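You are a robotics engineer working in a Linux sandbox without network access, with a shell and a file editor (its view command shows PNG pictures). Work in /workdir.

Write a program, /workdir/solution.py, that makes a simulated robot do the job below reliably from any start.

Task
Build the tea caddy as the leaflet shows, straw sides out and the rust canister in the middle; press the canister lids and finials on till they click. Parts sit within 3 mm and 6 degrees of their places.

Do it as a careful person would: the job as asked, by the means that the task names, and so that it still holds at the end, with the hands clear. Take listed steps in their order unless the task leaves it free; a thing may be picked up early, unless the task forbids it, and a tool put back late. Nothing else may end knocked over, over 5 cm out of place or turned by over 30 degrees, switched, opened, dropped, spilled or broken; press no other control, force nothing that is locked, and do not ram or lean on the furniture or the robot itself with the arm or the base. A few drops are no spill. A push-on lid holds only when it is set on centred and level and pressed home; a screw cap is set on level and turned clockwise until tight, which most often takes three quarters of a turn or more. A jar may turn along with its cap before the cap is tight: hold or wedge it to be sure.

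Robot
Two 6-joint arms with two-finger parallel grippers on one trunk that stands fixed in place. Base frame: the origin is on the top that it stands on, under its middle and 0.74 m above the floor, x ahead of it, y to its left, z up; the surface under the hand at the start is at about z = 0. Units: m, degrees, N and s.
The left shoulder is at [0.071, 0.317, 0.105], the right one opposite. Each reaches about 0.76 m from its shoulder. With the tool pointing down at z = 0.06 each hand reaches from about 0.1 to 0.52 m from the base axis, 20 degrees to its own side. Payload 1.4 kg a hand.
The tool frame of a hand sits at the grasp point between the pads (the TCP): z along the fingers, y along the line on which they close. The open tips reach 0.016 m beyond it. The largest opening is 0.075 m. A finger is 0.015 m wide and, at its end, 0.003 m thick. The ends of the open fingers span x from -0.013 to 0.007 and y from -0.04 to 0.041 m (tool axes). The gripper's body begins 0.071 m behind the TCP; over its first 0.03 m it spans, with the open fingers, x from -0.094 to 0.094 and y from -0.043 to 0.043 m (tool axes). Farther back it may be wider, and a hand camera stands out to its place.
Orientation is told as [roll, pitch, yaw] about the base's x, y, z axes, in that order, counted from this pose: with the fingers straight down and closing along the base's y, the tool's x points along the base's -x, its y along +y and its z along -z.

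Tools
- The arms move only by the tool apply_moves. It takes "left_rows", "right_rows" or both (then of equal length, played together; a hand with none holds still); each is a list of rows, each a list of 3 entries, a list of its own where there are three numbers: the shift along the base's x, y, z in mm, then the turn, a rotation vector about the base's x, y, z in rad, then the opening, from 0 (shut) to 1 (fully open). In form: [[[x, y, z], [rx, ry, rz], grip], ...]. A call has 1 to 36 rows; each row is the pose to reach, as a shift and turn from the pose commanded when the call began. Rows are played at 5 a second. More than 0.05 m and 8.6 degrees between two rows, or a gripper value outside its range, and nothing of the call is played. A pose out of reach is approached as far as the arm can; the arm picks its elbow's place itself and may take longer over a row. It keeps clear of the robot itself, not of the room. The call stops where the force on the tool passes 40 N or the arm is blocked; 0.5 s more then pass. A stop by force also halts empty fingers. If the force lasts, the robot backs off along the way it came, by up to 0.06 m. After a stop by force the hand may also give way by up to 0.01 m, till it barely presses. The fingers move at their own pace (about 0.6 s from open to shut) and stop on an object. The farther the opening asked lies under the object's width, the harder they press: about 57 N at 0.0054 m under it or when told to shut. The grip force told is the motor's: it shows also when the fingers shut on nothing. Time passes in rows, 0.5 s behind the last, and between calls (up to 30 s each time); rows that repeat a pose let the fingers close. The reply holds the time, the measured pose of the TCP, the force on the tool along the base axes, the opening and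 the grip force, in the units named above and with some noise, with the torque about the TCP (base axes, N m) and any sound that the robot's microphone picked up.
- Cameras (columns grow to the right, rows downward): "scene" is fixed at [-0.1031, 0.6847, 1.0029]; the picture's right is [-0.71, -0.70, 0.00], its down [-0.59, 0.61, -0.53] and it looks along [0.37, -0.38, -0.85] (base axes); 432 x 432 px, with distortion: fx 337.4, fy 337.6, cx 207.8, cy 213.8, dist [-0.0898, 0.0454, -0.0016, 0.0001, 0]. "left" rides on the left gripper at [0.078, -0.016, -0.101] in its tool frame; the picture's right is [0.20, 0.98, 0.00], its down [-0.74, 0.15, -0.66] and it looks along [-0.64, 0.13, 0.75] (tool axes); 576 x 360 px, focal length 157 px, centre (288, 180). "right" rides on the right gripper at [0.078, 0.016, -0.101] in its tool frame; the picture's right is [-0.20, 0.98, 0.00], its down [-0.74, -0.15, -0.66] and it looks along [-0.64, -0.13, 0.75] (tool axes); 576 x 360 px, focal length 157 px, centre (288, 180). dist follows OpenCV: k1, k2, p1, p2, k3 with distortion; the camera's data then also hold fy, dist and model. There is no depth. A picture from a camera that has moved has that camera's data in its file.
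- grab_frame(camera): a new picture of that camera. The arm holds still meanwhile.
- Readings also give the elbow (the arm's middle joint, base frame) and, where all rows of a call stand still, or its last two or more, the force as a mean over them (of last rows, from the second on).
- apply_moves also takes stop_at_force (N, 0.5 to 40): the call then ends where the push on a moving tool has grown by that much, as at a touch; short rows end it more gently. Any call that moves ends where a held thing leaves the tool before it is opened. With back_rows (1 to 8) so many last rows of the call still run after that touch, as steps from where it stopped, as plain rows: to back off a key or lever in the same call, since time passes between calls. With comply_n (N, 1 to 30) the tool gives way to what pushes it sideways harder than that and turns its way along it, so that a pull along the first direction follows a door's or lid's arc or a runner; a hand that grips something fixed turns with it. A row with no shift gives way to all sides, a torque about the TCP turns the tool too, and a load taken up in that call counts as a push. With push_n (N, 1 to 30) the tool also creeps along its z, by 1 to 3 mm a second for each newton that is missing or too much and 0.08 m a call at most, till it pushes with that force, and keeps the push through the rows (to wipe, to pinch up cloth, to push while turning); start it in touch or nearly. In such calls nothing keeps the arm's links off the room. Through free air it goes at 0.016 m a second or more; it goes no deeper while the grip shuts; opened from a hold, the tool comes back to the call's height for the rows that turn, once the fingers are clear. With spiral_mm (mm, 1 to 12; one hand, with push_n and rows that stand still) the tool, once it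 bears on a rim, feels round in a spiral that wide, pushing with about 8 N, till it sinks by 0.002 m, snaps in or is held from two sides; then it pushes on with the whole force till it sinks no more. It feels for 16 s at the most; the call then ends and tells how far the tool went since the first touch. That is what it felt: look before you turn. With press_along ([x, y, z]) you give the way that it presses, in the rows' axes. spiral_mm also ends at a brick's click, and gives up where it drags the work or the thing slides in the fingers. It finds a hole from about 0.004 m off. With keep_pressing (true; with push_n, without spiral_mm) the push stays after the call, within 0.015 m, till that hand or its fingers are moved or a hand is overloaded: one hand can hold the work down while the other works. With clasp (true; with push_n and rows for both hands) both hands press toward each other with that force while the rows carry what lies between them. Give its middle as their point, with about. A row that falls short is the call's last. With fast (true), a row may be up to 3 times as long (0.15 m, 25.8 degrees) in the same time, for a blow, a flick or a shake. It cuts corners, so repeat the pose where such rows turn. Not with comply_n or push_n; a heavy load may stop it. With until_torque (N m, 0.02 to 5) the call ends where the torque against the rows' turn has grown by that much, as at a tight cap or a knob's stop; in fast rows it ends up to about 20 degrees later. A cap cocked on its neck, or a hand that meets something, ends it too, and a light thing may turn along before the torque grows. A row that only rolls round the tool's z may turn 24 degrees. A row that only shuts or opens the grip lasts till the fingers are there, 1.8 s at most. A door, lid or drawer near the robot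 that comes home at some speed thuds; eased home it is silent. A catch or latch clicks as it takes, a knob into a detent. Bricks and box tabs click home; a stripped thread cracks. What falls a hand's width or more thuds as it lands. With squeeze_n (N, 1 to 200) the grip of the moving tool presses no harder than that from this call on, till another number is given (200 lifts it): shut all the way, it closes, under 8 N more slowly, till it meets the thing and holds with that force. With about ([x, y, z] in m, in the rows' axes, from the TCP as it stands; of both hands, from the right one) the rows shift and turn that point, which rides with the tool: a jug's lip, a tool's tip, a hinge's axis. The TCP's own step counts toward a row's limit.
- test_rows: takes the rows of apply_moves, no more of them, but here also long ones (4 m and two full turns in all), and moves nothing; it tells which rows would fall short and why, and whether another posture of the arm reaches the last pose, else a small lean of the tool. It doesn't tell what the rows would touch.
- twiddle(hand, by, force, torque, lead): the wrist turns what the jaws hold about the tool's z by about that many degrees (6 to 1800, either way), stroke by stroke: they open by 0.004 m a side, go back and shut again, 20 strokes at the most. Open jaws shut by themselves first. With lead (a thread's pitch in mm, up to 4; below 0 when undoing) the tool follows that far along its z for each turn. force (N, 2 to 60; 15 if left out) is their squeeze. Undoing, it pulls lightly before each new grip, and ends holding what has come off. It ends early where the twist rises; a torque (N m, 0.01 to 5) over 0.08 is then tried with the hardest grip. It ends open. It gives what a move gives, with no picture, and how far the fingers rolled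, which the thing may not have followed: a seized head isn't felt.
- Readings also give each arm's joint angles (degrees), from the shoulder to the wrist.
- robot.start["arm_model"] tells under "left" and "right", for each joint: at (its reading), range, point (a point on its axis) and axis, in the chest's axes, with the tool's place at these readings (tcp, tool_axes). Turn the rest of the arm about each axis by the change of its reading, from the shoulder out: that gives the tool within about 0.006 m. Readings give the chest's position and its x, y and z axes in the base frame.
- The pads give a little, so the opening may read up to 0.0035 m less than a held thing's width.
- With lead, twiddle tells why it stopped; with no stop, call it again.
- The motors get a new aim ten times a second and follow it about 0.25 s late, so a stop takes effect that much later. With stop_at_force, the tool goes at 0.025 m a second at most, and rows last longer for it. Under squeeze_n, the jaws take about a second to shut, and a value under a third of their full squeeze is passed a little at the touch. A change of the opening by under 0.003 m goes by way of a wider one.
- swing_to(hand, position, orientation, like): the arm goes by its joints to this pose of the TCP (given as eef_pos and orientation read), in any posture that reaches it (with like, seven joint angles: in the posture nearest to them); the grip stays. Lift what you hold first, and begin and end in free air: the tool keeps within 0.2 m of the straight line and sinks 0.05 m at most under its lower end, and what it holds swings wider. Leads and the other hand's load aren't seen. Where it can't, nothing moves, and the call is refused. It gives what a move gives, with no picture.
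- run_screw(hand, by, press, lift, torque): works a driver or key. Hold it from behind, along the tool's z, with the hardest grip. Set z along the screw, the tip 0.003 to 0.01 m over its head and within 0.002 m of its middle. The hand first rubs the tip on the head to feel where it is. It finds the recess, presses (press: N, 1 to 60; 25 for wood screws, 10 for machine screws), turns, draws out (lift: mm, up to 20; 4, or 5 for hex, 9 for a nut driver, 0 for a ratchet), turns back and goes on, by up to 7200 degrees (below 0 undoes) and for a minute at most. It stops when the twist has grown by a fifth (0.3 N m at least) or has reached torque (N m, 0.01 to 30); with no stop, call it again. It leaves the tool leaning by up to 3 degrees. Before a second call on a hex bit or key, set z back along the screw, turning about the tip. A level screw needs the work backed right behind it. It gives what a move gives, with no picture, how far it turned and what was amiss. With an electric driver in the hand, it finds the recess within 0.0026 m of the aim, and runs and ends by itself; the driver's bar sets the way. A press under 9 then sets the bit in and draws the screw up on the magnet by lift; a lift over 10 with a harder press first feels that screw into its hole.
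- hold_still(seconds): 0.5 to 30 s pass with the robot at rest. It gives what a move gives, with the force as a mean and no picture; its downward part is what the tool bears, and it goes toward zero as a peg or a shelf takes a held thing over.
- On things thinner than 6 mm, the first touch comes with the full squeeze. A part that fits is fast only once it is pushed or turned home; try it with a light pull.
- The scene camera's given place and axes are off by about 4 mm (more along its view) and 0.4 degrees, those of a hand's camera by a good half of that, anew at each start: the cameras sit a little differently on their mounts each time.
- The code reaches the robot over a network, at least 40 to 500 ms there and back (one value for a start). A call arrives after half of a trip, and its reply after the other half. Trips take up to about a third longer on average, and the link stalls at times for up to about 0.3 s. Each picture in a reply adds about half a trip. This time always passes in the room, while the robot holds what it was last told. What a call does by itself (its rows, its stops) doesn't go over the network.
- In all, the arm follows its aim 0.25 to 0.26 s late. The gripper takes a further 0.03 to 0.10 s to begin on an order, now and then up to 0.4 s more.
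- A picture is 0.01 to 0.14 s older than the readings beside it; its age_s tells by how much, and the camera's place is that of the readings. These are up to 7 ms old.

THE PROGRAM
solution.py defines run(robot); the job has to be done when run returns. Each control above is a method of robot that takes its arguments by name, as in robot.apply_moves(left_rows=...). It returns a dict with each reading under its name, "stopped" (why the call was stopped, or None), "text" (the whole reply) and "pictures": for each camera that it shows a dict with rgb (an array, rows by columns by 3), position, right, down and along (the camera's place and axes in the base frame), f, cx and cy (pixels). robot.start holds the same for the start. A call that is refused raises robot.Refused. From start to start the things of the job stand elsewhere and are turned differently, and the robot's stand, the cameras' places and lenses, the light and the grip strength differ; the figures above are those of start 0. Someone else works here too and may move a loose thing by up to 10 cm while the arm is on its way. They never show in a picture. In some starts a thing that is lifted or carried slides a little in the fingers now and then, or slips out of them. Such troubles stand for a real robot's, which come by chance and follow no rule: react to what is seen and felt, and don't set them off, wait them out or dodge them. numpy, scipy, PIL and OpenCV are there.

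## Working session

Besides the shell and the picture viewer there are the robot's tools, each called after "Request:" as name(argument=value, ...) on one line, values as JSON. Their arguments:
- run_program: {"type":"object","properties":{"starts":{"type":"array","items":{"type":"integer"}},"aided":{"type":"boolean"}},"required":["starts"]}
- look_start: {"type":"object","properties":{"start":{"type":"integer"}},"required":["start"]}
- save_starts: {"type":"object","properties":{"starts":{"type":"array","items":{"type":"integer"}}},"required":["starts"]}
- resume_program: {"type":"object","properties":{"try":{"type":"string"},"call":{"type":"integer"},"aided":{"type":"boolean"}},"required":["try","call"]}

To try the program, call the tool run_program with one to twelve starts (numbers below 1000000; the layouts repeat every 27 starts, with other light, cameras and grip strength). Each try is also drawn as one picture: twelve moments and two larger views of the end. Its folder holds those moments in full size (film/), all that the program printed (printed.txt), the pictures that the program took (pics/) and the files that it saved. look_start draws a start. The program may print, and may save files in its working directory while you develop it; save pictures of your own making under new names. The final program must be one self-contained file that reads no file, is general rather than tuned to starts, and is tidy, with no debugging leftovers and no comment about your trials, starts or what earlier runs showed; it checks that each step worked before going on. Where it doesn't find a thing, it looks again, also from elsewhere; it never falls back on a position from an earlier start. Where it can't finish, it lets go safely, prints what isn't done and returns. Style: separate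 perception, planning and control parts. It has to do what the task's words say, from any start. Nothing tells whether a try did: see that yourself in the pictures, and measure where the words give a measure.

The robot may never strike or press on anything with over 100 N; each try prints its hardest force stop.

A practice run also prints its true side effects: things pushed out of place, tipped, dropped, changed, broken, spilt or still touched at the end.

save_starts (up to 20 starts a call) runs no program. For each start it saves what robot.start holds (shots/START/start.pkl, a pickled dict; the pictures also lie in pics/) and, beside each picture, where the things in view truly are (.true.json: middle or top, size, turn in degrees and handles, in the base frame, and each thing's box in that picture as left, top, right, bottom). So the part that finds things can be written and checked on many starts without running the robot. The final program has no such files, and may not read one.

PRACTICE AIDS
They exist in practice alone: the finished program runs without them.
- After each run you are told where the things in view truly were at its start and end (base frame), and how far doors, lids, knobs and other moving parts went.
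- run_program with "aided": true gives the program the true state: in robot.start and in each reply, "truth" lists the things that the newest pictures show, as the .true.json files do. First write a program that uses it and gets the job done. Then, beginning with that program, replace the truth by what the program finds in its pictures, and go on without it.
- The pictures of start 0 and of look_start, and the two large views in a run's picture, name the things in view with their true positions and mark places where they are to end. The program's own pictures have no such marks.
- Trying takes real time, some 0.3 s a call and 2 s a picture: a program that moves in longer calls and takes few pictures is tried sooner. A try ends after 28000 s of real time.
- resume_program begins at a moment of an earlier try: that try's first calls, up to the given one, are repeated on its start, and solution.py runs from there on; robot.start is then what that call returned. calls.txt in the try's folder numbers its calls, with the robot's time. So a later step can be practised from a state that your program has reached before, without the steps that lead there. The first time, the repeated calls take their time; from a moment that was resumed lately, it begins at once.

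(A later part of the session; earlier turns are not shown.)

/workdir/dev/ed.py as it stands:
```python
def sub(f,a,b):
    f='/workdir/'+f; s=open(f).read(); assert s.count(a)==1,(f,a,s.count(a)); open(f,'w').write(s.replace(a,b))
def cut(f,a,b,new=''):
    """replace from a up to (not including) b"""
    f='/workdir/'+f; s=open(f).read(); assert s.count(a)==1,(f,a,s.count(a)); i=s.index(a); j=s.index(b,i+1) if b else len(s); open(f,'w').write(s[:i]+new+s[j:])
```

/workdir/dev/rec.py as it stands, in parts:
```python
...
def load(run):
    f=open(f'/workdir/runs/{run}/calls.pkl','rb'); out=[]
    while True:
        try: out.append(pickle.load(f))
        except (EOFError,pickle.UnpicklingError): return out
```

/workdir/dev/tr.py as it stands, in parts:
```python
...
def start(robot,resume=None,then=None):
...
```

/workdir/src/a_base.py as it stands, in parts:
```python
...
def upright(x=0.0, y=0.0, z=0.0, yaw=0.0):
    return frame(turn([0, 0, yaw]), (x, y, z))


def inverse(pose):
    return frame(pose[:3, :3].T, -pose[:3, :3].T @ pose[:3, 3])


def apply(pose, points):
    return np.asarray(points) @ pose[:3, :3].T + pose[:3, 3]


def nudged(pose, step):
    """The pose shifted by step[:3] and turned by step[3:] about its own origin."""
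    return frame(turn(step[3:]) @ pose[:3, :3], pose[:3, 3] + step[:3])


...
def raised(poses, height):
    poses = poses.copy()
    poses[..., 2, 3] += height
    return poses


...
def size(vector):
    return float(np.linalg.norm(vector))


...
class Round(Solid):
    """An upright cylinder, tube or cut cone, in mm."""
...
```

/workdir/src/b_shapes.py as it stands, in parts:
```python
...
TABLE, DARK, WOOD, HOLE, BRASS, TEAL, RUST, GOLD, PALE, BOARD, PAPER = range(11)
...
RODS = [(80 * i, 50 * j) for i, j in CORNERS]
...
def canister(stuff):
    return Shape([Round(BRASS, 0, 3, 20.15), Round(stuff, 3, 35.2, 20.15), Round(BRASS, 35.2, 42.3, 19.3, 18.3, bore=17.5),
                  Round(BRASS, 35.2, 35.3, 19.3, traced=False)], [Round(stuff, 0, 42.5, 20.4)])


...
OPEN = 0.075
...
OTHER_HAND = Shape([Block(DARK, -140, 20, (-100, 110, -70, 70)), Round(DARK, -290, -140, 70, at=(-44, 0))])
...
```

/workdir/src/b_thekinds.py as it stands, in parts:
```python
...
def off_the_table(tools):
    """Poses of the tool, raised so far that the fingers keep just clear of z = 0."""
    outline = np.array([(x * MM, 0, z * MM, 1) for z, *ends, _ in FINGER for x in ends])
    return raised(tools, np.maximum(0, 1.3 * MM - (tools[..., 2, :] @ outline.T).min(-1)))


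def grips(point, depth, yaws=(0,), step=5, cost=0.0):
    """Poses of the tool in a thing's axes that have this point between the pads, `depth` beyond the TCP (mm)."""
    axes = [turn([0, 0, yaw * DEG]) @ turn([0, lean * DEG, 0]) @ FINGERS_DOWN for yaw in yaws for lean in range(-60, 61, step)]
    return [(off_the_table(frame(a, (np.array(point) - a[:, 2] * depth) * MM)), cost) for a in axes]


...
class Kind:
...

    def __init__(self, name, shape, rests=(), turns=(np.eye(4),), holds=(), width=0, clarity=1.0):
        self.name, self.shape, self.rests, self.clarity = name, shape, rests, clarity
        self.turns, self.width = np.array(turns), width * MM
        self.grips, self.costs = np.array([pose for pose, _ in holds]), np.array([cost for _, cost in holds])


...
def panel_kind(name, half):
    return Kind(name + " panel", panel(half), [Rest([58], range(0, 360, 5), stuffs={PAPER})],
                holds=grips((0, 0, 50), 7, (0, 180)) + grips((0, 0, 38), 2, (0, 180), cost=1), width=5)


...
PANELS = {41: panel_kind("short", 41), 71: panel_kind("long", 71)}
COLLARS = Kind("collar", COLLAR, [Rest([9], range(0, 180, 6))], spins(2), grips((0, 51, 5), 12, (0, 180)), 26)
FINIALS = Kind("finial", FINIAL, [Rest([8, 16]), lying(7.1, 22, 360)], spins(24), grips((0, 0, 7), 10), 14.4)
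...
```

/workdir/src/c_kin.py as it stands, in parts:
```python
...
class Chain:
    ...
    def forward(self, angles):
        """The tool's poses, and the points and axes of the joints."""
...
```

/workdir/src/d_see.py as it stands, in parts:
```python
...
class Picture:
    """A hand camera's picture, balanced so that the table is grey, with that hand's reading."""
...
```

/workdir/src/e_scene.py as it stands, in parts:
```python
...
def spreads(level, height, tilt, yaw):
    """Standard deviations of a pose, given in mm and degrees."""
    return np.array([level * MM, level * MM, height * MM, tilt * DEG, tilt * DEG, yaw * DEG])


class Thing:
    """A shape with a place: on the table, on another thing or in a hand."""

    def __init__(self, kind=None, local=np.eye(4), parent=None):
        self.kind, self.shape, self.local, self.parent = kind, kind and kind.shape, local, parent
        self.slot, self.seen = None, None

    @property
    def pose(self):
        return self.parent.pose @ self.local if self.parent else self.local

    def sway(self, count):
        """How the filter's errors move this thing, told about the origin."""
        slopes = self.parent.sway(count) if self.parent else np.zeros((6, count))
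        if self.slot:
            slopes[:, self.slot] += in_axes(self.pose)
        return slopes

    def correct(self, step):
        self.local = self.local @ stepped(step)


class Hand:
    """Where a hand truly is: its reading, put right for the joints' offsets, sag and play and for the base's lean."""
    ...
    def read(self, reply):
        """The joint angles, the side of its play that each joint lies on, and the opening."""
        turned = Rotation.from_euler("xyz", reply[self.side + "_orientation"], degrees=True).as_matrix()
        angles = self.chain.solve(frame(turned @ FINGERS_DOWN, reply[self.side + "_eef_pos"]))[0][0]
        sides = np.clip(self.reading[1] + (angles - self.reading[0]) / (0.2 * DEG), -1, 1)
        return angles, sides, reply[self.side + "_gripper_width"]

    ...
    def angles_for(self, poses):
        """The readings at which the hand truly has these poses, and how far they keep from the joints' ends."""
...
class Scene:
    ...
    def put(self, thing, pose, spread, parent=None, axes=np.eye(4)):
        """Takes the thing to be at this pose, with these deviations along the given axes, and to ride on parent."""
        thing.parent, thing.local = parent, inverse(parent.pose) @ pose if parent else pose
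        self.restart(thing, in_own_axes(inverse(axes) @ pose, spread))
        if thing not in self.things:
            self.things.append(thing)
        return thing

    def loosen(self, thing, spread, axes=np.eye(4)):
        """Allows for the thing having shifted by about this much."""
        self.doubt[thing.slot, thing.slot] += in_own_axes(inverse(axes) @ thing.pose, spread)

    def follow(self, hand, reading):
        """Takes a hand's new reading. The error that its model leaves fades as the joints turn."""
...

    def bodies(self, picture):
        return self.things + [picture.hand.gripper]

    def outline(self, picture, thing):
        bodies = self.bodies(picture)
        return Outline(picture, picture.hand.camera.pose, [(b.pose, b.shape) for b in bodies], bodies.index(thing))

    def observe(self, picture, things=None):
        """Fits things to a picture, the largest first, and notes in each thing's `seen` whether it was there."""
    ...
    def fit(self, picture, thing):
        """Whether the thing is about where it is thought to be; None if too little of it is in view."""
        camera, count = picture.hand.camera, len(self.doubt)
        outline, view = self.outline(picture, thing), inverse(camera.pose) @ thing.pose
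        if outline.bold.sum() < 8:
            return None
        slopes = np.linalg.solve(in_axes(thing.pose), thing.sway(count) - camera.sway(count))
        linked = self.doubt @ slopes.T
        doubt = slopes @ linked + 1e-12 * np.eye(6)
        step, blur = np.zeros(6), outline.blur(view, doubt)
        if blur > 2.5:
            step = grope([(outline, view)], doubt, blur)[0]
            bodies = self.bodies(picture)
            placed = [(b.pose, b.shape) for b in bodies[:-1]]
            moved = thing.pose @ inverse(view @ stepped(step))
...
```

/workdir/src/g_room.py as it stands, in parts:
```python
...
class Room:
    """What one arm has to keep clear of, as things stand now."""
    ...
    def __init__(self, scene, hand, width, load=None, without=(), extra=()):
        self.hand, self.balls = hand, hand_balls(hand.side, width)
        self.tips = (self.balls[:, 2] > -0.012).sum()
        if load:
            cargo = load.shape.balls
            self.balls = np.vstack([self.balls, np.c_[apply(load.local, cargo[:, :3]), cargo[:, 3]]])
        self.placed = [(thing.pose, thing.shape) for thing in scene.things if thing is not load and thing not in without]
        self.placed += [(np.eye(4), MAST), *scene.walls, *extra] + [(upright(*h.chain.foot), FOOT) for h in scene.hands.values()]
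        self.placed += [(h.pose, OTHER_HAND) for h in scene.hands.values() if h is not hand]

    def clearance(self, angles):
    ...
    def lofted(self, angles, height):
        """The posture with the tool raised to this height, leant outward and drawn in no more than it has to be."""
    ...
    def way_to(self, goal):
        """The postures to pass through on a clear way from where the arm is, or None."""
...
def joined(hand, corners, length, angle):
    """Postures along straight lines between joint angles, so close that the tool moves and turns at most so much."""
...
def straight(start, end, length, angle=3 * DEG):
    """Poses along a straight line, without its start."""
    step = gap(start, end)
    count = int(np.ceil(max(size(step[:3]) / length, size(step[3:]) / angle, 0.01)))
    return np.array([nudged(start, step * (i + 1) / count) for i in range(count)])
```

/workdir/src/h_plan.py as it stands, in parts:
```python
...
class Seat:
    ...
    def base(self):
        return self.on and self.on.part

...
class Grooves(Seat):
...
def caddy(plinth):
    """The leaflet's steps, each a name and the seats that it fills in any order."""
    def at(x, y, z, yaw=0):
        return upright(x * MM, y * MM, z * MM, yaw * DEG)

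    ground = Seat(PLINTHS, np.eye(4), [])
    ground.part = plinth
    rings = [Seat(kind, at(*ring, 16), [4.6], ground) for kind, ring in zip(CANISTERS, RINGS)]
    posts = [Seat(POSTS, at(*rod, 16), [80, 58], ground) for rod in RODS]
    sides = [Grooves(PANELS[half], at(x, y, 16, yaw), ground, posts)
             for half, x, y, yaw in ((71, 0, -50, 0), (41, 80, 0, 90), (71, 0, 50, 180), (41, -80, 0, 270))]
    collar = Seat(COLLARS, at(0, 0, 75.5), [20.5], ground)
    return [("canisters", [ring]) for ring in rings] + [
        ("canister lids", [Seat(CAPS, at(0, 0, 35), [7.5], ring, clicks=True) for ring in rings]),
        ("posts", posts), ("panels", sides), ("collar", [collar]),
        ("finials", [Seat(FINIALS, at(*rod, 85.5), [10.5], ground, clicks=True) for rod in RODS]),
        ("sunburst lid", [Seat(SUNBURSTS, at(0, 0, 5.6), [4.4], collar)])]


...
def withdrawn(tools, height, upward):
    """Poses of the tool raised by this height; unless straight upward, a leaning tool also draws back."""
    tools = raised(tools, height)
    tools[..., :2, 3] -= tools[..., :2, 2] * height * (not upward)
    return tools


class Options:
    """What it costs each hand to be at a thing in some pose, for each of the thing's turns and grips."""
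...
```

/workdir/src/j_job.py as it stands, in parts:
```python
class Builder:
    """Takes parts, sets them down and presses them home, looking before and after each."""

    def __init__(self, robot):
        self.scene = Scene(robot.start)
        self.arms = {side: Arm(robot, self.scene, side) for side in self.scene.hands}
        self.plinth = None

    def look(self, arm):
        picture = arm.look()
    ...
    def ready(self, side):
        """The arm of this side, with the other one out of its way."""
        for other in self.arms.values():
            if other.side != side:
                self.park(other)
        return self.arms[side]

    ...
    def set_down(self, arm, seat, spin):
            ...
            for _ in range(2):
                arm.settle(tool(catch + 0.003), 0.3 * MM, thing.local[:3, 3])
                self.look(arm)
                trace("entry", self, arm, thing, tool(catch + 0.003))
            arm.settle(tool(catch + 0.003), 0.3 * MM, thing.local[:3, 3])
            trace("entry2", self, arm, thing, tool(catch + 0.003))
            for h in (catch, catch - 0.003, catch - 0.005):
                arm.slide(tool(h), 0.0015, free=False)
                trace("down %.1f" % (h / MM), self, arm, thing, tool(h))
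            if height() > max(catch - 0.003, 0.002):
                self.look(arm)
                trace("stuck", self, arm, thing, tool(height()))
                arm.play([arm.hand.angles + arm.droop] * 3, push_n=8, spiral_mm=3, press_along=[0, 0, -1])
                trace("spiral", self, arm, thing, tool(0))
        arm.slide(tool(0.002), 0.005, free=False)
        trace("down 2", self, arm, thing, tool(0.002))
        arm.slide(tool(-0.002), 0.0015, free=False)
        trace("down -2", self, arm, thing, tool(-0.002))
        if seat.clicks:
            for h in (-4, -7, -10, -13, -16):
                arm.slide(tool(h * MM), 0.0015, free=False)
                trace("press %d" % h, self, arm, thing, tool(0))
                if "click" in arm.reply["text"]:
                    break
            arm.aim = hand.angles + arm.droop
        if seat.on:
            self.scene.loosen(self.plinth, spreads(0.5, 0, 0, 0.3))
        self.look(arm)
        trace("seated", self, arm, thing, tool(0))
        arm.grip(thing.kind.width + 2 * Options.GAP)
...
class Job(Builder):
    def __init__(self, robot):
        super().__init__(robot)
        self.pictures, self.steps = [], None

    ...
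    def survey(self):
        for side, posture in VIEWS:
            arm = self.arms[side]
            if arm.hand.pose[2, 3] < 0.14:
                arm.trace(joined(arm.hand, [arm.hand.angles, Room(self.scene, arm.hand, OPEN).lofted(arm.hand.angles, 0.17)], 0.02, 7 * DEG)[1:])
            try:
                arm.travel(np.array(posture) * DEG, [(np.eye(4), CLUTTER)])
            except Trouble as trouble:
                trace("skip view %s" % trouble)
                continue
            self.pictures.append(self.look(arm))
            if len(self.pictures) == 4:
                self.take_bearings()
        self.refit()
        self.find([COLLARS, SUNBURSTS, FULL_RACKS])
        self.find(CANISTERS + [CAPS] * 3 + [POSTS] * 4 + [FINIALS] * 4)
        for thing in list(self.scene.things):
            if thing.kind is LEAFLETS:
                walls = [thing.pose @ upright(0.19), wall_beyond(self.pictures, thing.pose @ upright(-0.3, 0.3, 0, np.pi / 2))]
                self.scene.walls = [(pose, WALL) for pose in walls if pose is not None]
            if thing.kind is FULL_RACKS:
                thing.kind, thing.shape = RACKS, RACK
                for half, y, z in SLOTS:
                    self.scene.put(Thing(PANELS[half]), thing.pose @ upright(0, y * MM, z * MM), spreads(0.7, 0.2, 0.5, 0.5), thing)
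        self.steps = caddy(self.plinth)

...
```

View /workdir/v/a.png

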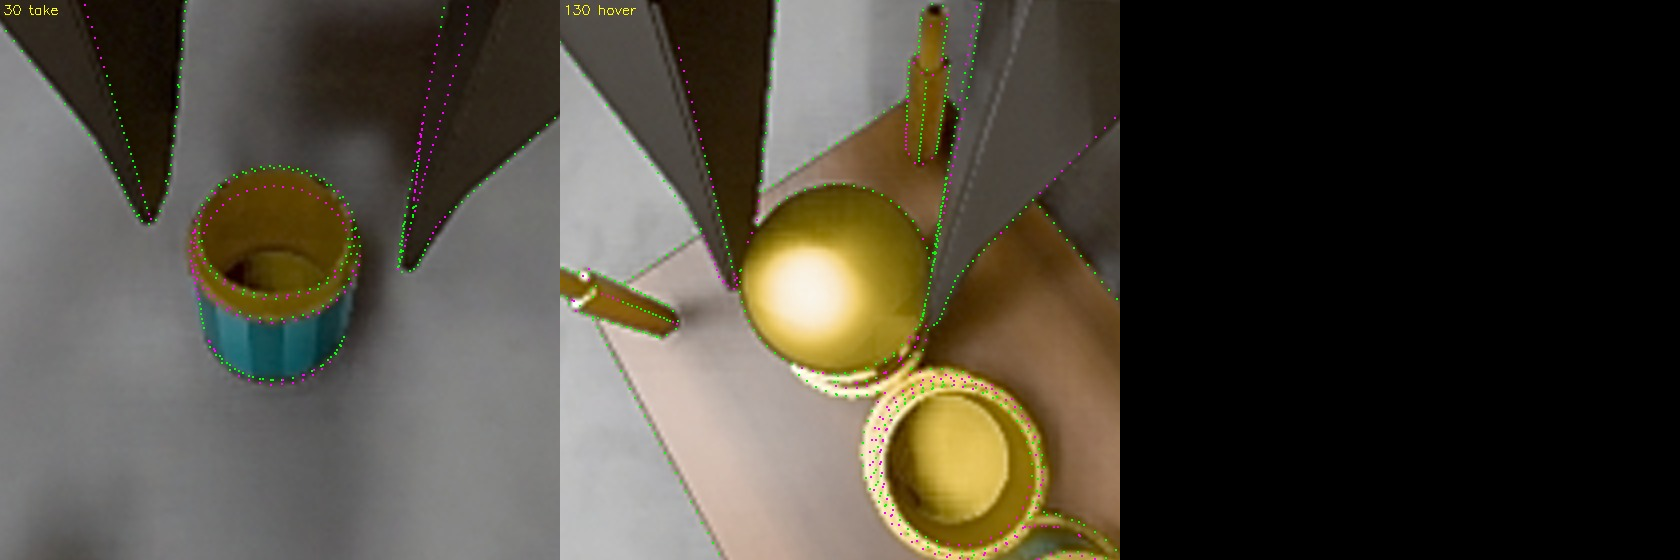

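```bash
cd /workdir; . env.sh; cp -r src /tmp/src_v1; cat > src/i_arm.py <<'E'


# =============================================================================
# Control: one arm
# =============================================================================

class Trouble(Exception):
    """A step did not go as planned."""


class Lost(Trouble):
    def __init__(self, thing):
        super().__init__("the " + thing.kind.name + " is not where it was")
        self.thing = thing


class Arm:
    """Moves one arm to true poses. Its joints are springs with friction, so each is aimed a little beyond its goal."""
    FRICTION = np.array([0.17, 0.28, 0.22, 0.2, 0.2, 0.2]) * DEG
    STIFFNESS = np.array([80, 80, 80, 10, 10, 10])

    def __init__(self, robot, scene, side):
        self.robot, self.scene, self.side, self.hand = robot, scene, side, scene.hands[side]
        self.aim, self.droop, self.idle_droop = self.hand.angles, np.zeros(6), np.zeros(6)
        self.opening, self.load, self.clicked, self.reply = OPEN, None, False, robot.start

    def listen(self, reply):
        self.clicked |= any(line.startswith("heard") and ("snap" in line or "click" in line) for line in reply["text"].split("\n"))
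        return reply

    @property
    def force(self):
        return np.array(self.reply[self.side + "_force"])

    def play(self, aims):
        """Commands these joint angles, one to a row. Tells whether all rows were played."""
        aims = list(np.clip(aims, self.hand.chain.low, self.hand.chain.high))
        aims = list(joined(self.hand, [self.aim, aims[0]], 0.04, 8 * DEG)[1:-1]) + aims
        for first in range(0, len(aims), 36):
            start, *poses = self.hand.chain.forward([self.aim, *aims[first:first + 36]])[0]
            rows = [[list(step[:3] / MM), list(step[3:]), self.opening / OPEN] for step in (gap(start, pose) for pose in poses)]
            self.reply = self.listen(self.robot.apply_moves(**{self.side + "_rows": rows}))
            self.scene.follow(self.hand, self.hand.read(self.reply))
            self.aim = self.hand.angles + self.droop if self.reply["stopped"] else aims[first + len(rows) - 1]
            if self.load and self.hand.width < 0.4 * self.load.kind.width:
                raise Lost(self.let_go())
            if self.reply["stopped"]:
                return False
        return True

    def let_go(self):
        """Notes that the hand is empty, and gives what it held."""
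        thing, self.load, self.droop = self.load, None, self.idle_droop
        return self.scene.put(thing, thing.pose, spreads(0.6, 1, 1, 1.5))

    def trace(self, path, free=True):
        """Takes the joints' readings along a path. In free air, what they miss at the end is allowed for from then on."""
        aims, lag, last = [], np.zeros(6), self.hand.angles
        for angles in path:
            lag, last = np.clip(lag + 1.5 * (angles - last), -self.FRICTION, self.FRICTION), angles
            aims.append(angles + self.droop + lag)
        done = self.play(aims)
        if done and free:
            miss = np.clip(path[-1] - self.hand.angles, -2 * DEG, 2 * DEG)
            self.droop = np.clip(self.droop + 0.8 * miss - 0.55 * np.clip(miss, -0.3 * DEG, 0.3 * DEG), -5 * DEG, 5 * DEG)
        return done

    def room(self, extra=()):
        return Room(self.scene, self.hand, max(self.opening, self.hand.width), self.load, extra=extra)

    def travel(self, goal, extra=()):
        """Goes to a posture by a way that keeps clear of things."""
        others = [(hand.pose, OTHER_HAND) for hand in self.scene.hands.values() if hand is not self.hand]
        corners = self.room([*others, *extra]).way_to(goal)
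        if corners is None:
            raise Trouble("no clear way for the " + self.side + " arm")
        path = [goal][:len(corners) < 2]
        for leg in zip(corners, corners[1:]):
            path += [*joined(self.hand, leg, 0.03, 7 * DEG)[1:], leg[1]]
        if not self.trace(path):
            raise Trouble("the " + self.side + " arm was stopped on its way")

    def reach(self, pose, height=0.0):
        """Travels to a pose, or to the posture at this height above it."""
        self.travel(self.room().lofted(self.hand.angles_for(pose)[0][0], height))

    def rise(self, height):
        """Draws the hand straight up to this height."""
        room = self.room()
        levels = np.arange(height, self.hand.pose[2, 3], -0.02)[::-1]
        if len(levels):
            corners = [self.hand.angles] + [room.lofted(self.hand.angles, level) for level in levels]
            self.trace(joined(self.hand, corners, 0.022, 7 * DEG)[1:])

    def slide(self, pose, step=0.008, free=True):
        """Goes to a pose in a straight line."""
        path, margins = self.hand.angles_for(straight(self.hand.pose, pose, step))
        if margins.min() < -1.5 * DEG:
            raise Trouble("out of the " + self.side + " arm's reach")
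        if not self.trace(path, free):
            raise Trouble("the " + self.side + " arm was stopped")

    def settle(self, pose, tolerance, points=((0, 0, 0),), tries=4, free=True):
        """Goes to a pose, and tries again while one of these points of the tool misses its place."""
        for _ in range(tries):
            misses = (apply(pose, points) - apply(self.hand.pose, points)) * (1, 1, 0.4)
            if np.linalg.norm(misses, axis=1).max() < tolerance and size(gap(self.hand.pose, pose)[3:]) < DEG:
                break
            self.slide(pose, 0.004, free)

    def press(self, force, point, angles=None):
        """Bears straight down at a point with this force, from this posture or the present one."""
        angles = self.hand.angles if angles is None else angles
        torques = np.r_[0, 0, -force, np.cross(point, (0, 0, -force))] @ self.hand.slopes[:, Hand.OFFSET]
        aim = angles + self.droop + torques / self.STIFFNESS
        self.play(np.vstack([joined(self.hand, [self.aim, aim], 0.005, 1.5 * DEG)[1:], aim]))

    def grip(self, opening):
        self.opening = float(np.clip(opening, 0, OPEN))
        self.play([self.aim])

    def look(self):
        picture = Picture(self.listen(self.robot.grab_frame(camera=self.side))["pictures"][self.side], self.hand)
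        self.hand.grey = picture.grey
        return picture
E
cat > src/j_hands.py <<'E'


# =============================================================================
# Control: taking parts and setting them down
# =============================================================================

PARKED = {"left": np.array([-70, -25, 95, 75, 90, 0]) * DEG, "right": np.array([50, -25, 95, 75, 90, 0]) * DEG}
PECKS = [(0, 0, 0)] * 2 + [(radius * MM * np.cos(a), radius * MM * np.sin(a), twist * DEG) for radius, twist, a in
                           zip([1] * 5 + [2] * 6, itertools.cycle((0, 0.5, -0.5)), np.arange(11) * 2.4)]


class Builder:
    """Takes parts, sets them down and presses them home, looking before and after each."""

    def __init__(self, robot):
        self.scene = Scene(robot.start)
        self.arms = {side: Arm(robot, self.scene, side) for side in self.scene.hands}

    def look(self, arm):
        picture = arm.look()
        if not arm.load:
            self.scene.observe(picture, [arm.hand.gripper])
        self.scene.observe(picture)
        return picture

    def confirm(self, arm, thing):
        """Looks whether a thing, and what the hand holds, are about where they are thought to be."""
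        scene, picture, root = self.scene, self.look(arm), thing.root
        for spread in ((4, 0.1, 4, 5, 0.3, 3), (10, 0.1, 10, 15, 0.3, 3)) if arm.load else ():
            if arm.load.seen is False:
                scene.loosen(arm.load, np.array(spread)[[0, 1, 2, 4, 3, 5]] * np.repeat([MM, DEG], 3), arm.hand.pose)
                scene.observe(picture, [arm.load])
                trace("slipped? %s" % arm.load.seen)
        for level in (3, 10):
            if scene.missed(root):
                scene.loosen(root, spreads(level, 0, 0, level / 2))
                scene.observe(picture, scene.riding_on(root))
                trace("shifted? %s %s" % (root.kind.name, not scene.missed(root)))
        if scene.missed(root):
            raise Lost(root)

    def park(self, arm):
        if size(arm.hand.angles - PARKED[arm.side]) > 0.2:
            arm.travel(PARKED[arm.side])

    def ready(self, side):
        """The arm of this side, with the other one out of its way."""
        for other in self.arms.values():
            if other.side != side:
                self.park(other)
        return self.arms[side]

    def take(self, arm, thing, grip):
        hand, kind = arm.hand, thing.kind

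        def tool(height):
            return withdrawn(off_the_table(thing.pose @ grip), height, thing.parent is not None)

        arm.opening = kind.width + 2 * Options.BERTH
        arm.reach(tool(Options.RISE), 0.125)
        self.confirm(arm, thing)
        trace("above", self, arm, thing, hand.pose)
        arm.reach(tool(Options.RISE))
        self.confirm(arm, thing)
        trace("take", self, arm, thing, tool(Options.RISE))
        arm.settle(tool(Options.RISE), 2 * MM)
        arm.slide(tool(0.002))
        self.confirm(arm, thing)
        trace("take0", self, arm, thing, tool(0))
        arm.settle(tool(0), 1.1 * MM)
        arm.grip(0)
        trace("gripped", self, arm, thing, tool(0))
        if not max(kind.width - 5 * MM, 0.4 * kind.width) < hand.width < kind.width + 2 * MM:
            arm.grip(kind.width + 2 * Options.BERTH)
            raise Lost(thing.root)
        local = inverse(hand.pose) @ thing.pose
        across = local[:3, :3] @ grip[:3, 1]
        local = nudged(local @ grip, np.r_[0, 0, 0, np.cross(across, (0, 1, 0))])
        local[1, 3] = 0
        upward = thing.parent is not None
        self.scene.put(thing, hand.pose @ local @ inverse(grip), np.array([0.6, 0.25, 0.5, 0.4, 0.7, 0.4]) * np.repeat([MM, DEG], 3),
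                       hand, hand.pose)
        arm.load, arm.idle_droop = thing, arm.droop
        arm.slide(raised(hand.pose, 0.006), 0.003, free=False)
        arm.slide(withdrawn(hand.pose, 0.02, upward), 0.006)
        self.look(arm)
        trace("lifted", self, arm, thing, hand.pose)

    def set_down(self, arm, seat, spin):
        hand, thing = arm.hand, arm.load

        def tool(height, peck=(0, 0, 0)):
            goal = seat.entry if height > 0.02 else seat.pose
            return raised(goal @ upright(*peck[:2], 0, peck[2]) @ spin, height) @ inverse(thing.local)

        def height():
            return thing.pose[2, 3] - (seat.pose @ spin)[2, 3]

        def check():
            self.confirm(arm, seat.base) if seat.on else self.look(arm)

        def foot():
            return apply(thing.local @ inverse(spin), thing.kind.feet)

        arm.reach(tool(seat.hover), tool(0.11 - seat.pose[2, 3])[2, 3])
        self.scene.loosen(thing, np.array([0.7, 0, 1, 0.1, 1, 0.2]) * np.repeat([MM, DEG], 3), hand.pose)
        check()
        trace("above", self, arm, thing, hand.pose)
        arm.reach(tool(seat.hover))
        for number, catch in enumerate(seat.catches):
            for peck in PECKS:
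                if number == 0 or peck is not PECKS[0]:
                    arm.slide(tool(catch + 0.004, peck), 0.004, free=number == 0)
                    check()
                    trace("entry", self, arm, thing, tool(catch + 0.003, peck))
                arm.settle(tool(catch + 0.003, peck), 0.8 * MM, foot(), 4 if number == 0 else 1, free=number == 0)
                trace("entry2", self, arm, thing, tool(catch + 0.003, peck))
                arm.slide(tool(catch - 0.005, peck), 0.002, free=False)
                trace("down %.1f" % (catch / MM), self, arm, thing, tool(catch))
                if height() > catch - 0.002:
                    arm.press(3, apply(thing.pose, thing.shape.centre))
                    trace("nudge", self, arm, thing, tool(catch))
                if height() < max(catch - 0.002, catch / 2) or arm.clicked:
                    break
                self.look(arm)
                trace("stuck", self, arm, thing, tool(catch))
                self.scene.loosen(seat.base.root, spreads(0.3, 0, 0, 0.2))
                self.scene.loosen(thing, np.array([0.3, 0, 0.3, 0.1, 0.7, 0.2]) * np.repeat([MM, DEG], 3), hand.pose)
                arm.slide(tool(catch + 0.004), 0.004, free=False)
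            else:
                raise Trouble("the " + thing.kind.name + " does not go in")
        if height() > 0.006:
            arm.slide(tool(0.003), 0.005, free=False)
            trace("down 3", self, arm, thing, tool(0))
        if not arm.clicked:
            arm.slide(tool(-0.002), 0.002, free=False)
            trace("down -2", self, arm, thing, tool(0))
        for force in (4, 8, 13, 19, 26) if seat.clicks else (3, 6) if seat.on else ():
            if not arm.clicked and (seat.clicks or height() > 1.5 * MM):
                arm.press(force, apply(thing.pose, thing.shape.centre))
                trace("press %d" % force, self, arm, thing, tool(0))
        arm.press(0.5, apply(thing.pose, thing.shape.centre))
        if seat.on:
            self.scene.loosen(seat.base.root, spreads(0.5, 0, 0, 0.3))
        self.look(arm)
        trace("seated", self, arm, thing, tool(0))
        clicked, arm.clicked = arm.clicked, False
        arm.let_go()
        arm.aim_hold = None
        arm.opening = min(thing.kind.width + 2 * Options.GAP, OPEN)
        arm.play([hand.angles + arm.droop])
        self.scene.put(thing, thing.pose, spreads(0.6, 1, 1, 1.5), seat.base)
        trace("opened", self, arm, thing, hand.pose)
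        arm.slide(raised(hand.pose, 0.03), 0.008)
        self.look(arm)
        trace("left", self, arm, thing, hand.pose)
        trace("off seat clicked=%s" % clicked, self, arm, thing, gap(seat.pose @ spin, thing.pose))
E
python - <<'E'
import sys; sys.path.insert(0,'dev')
from ed import *
s=open('src/j_job.py').read(); i=s.index('\n\n# ====')
open('src/k_job.py','w').write(s[i:].replace('\n\n\n# ===','\n\n# ===',1)); import os; os.remove('src/j_job.py')
sub('src/k_job.py','self.pictures, self.steps = [], None','self.pictures, self.plinth, self.steps = [], None, None')
cut('src/k_job.py','            if arm.hand.pose[2, 3] < 0.14:','            try:','            if arm.hand.pose[2, 3] < 0.14:\n                arm.rise(0.17)\n')
sub('src/e_scene.py','''    def sway(self, count):
        """How the filter''','''    @property
    def root(self):
        """The thing at the bottom of the pile that this one is part of."""
        return self.parent.root if isinstance(self.parent, Thing) else self

    def sway(self, count):
        """How the filter''')
sub('src/e_scene.py','self.slot, self.seen = None, None','self.slot, self.seen, self.showing = None, None, 0')
sub('src/e_scene.py','''    def bodies(self, picture):''','''    def riding_on(self, root):
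        return [thing for thing in self.things if thing.root is root]

    def missed(self, root):
        """Whether most of what the last picture should have shown of a pile was not there."""
        return sum(thing.showing * (1 if thing.seen else -1) for thing in self.riding_on(root) if thing.seen is not None) < 0

    def bodies(self, picture):''')
sub('src/e_scene.py','''        if outline.bold.sum() < 8:
            return None
        slopes =''','''        thing.showing = outline.bold.sum()
        if thing.showing < 8:
            return None
        slopes =''')
sub('src/g_room.py','''        self.placed += [(h.pose, OTHER_HAND) for h in scene.hands.values() if h is not hand]\n''','')
sub('src/b_thekinds.py','width=0, clarity=1.0):','width=0, clarity=1.0, feet=((0, 0),)):')
sub('src/b_thekinds.py','self.turns, self.width = np.array(turns), width * MM','self.turns, self.width, self.feet = np.array(turns), width * MM, np.c_[np.array(feet), np.zeros(len(feet))] * MM')
sub('src/b_thekinds.py','cost=1), width=5)','cost=1), width=5,\n                feet=[(-half, 0), (half, 0)])')
sub('src/b_thekinds.py','grips((0, 51, 5), 12, (0, 180)), 26)','grips((0, 51, 5), 12, (0, 180)), 26,\n               feet=RODS)')
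sub('src/b_shapes.py','''Round(stuff, 3, 35.2, 20.15), Round(BRASS, 35.2, 42.3, 19.3, 18.3, bore=17.5),
                  Round(BRASS, 35.2, 35.3, 19.3, traced=False)]''','''Round(stuff, 3, 35.2, 20.15, bore=18),
                  Round(BRASS, 35.2, 42.3, 19.3, 18.3, bore=17.5), Round(BRASS, 3, 35.3, 19.3, bore=17.5, traced=False)]''')
sub('src/h_plan.py','at(*ring, 16), [4.6]','at(*ring, 17.7), [2.9]')
sub('src/h_plan.py','at(0, 0, 35), [7.5]','at(0, 0, 37.3), [5.2]')
E
cat > solution.py <<'E'
import sys; sys.path.insert(0,'/workdir/dev'); import tr
def run(robot): tr.start(robot)
E
cat src/k_job.py | head -20; python dev/pl.py 0 2>&1 | tail -5; cat dev/pl.py
```

```text
# =============================================================================
# The job
# =============================================================================

VIEWS = [("left", posture) for posture in (
    (-90, -20, 100, 80, 40, 80), (-60, -10, 110, 70, 50, 100), (-40, -10, 90, 80, 40, 100), (-40, -20, 120, 80, 50, 80),
    (20, -20, 100, 80, 100, 50), (50, -30, 100, 70, 100, -100), (-20, 10, 90, 80, 130, -80), (-70, -20, 100, 80, 70, -80))] \
    + [("right", posture) for posture in (
        (20, 0, 90, 80, 40, 20), (-60, 0, 100, 80, 40, 100), (-30, -30, 110, 70, 60, -90), (70, -10, 100, 80, 130, -100))]
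ON_TABLE = spreads(3, 0.05, 0.03, 2)


class Job(Builder):
    def __init__(self, robot):
        super().__init__(robot)
        self.pictures, self.plinth, self.steps = [], None, None

    def refit(self):
0 19 nisters l0:0 l10:0 l20:1|er lids l30:3 r35:5 (0)|posts l5:0 l5:0 l20:1 l50:13|panels l5:0 l0:1 l0:2 l5:3|collar l0:0|finials (2) (2) (2) (2)|rst lid l10:1
# planning-only check on the saved starts
from dv import *
import json,glob
def truth(s):
    T={}
    for f in glob.glob(f'/workdir/shots/{s}/pics/*.true.json'):
        d=json.load(open(f)); d=d if isinstance(d,list) else d.get('things',d)
        for t in d: T[t['name'],*t['centre']]=t
    return list(T.values())
K={'caddy plinth':PLINTHS,'teal tea canister':CANISTERS[0],'rust tea canister':CANISTERS[1],'golden tea canister':CANISTERS[2],'grooved post':POSTS,'short straw panel':PANELS[41],'long straw panel':PANELS[71],'caddy collar':COLLARS,'sunburst lid':SUNBURSTS,'canister lid':CAPS,'brass finial':FINIALS}
def build(s):
    st=pickle.load(open(f'/workdir/shots/{s}/start.pkl','rb')); sc=Scene(st); sp=spreads(1,1,1,1)
    for t in truth(s):
        if t['name'] not in K: continue
        p=truth_pose(t)
        if t['tilt']>45: p=upright(*t['centre'][:2],0,t['yaw']*DEG)@POSTS.rests[1].pose
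        sc.put(Thing(K[t['name']]),p,sp)
    sc.put(Thing(LEAFLETS),upright(.42,.085,0,-44*DEG) if s%27==18 else upright(.58,.22),sp)
    for side,sw in (('left',-100),('right',80)):
        h=sc.hands[side]; h.take((np.array([sw,-25,95,75,90,0])*DEG,np.zeros(6),OPEN))
    return sc
if __name__=='__main__':
  for s in map(int,sys.argv[1:]):
    sc=build(s); pl=[t for t in sc.things if t.kind is PLINTHS][0]; out=[]; t0=time.time(); used=set()
    for name,seats in caddy(pl):
        seats=list(seats); o=[]
        while seats:
            things=[t for t in sc.things if t.kind in [x.kind for x in seats] and t not in used]
            if not things:
                x=seats.pop(); c=Options.to_set(sc,x).costs; o.append('(%.0f)'%min(v.min() for v in c.values())); x.part=sc.put(Thing(x.kind),x.pose,spreads(1,1,1,1)); used.add(x.part); continue
            m=plan(sc,things,seats)
            if m is None or len(o)>12:
                o.append('FAIL[%s|%s]'%tuple(','.join('%.0f'%min(v.min() for v in O.costs.values()) for O in L) for L in ([Options.to_take(sc,t,t.pose) for t in things],[Options.to_set(sc,x) for x in seats])))
                x=seats.pop(); t=[t for t in things if t.kind is x.kind][0] if any(t.kind is x.kind for t in things) else Thing(x.kind); x.part=sc.put(t,x.pose,spreads(1,1,1,1)); used.add(t); continue
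            l1=np.degrees(np.arccos(-(m.thing.pose@m.grip)[2,2].clip(-1,1)))
            o.append(f"{m.side[0]}{l1:.0f}{'' if m.seat.on else '~'}:{m.cost:.0f}")
            sc.put(m.thing,m.seat.pose@m.spin,spreads(1,1,1,1))
            if m.seat.on: seats.remove(m.seat); m.seat.part=m.thing; used.add(m.thing)
        out.append(name[-7:]+' '+' '.join(o))
    print(s,round(time.time()-t0),'|'.join(out).replace('|nisters',''),flush=True)
```

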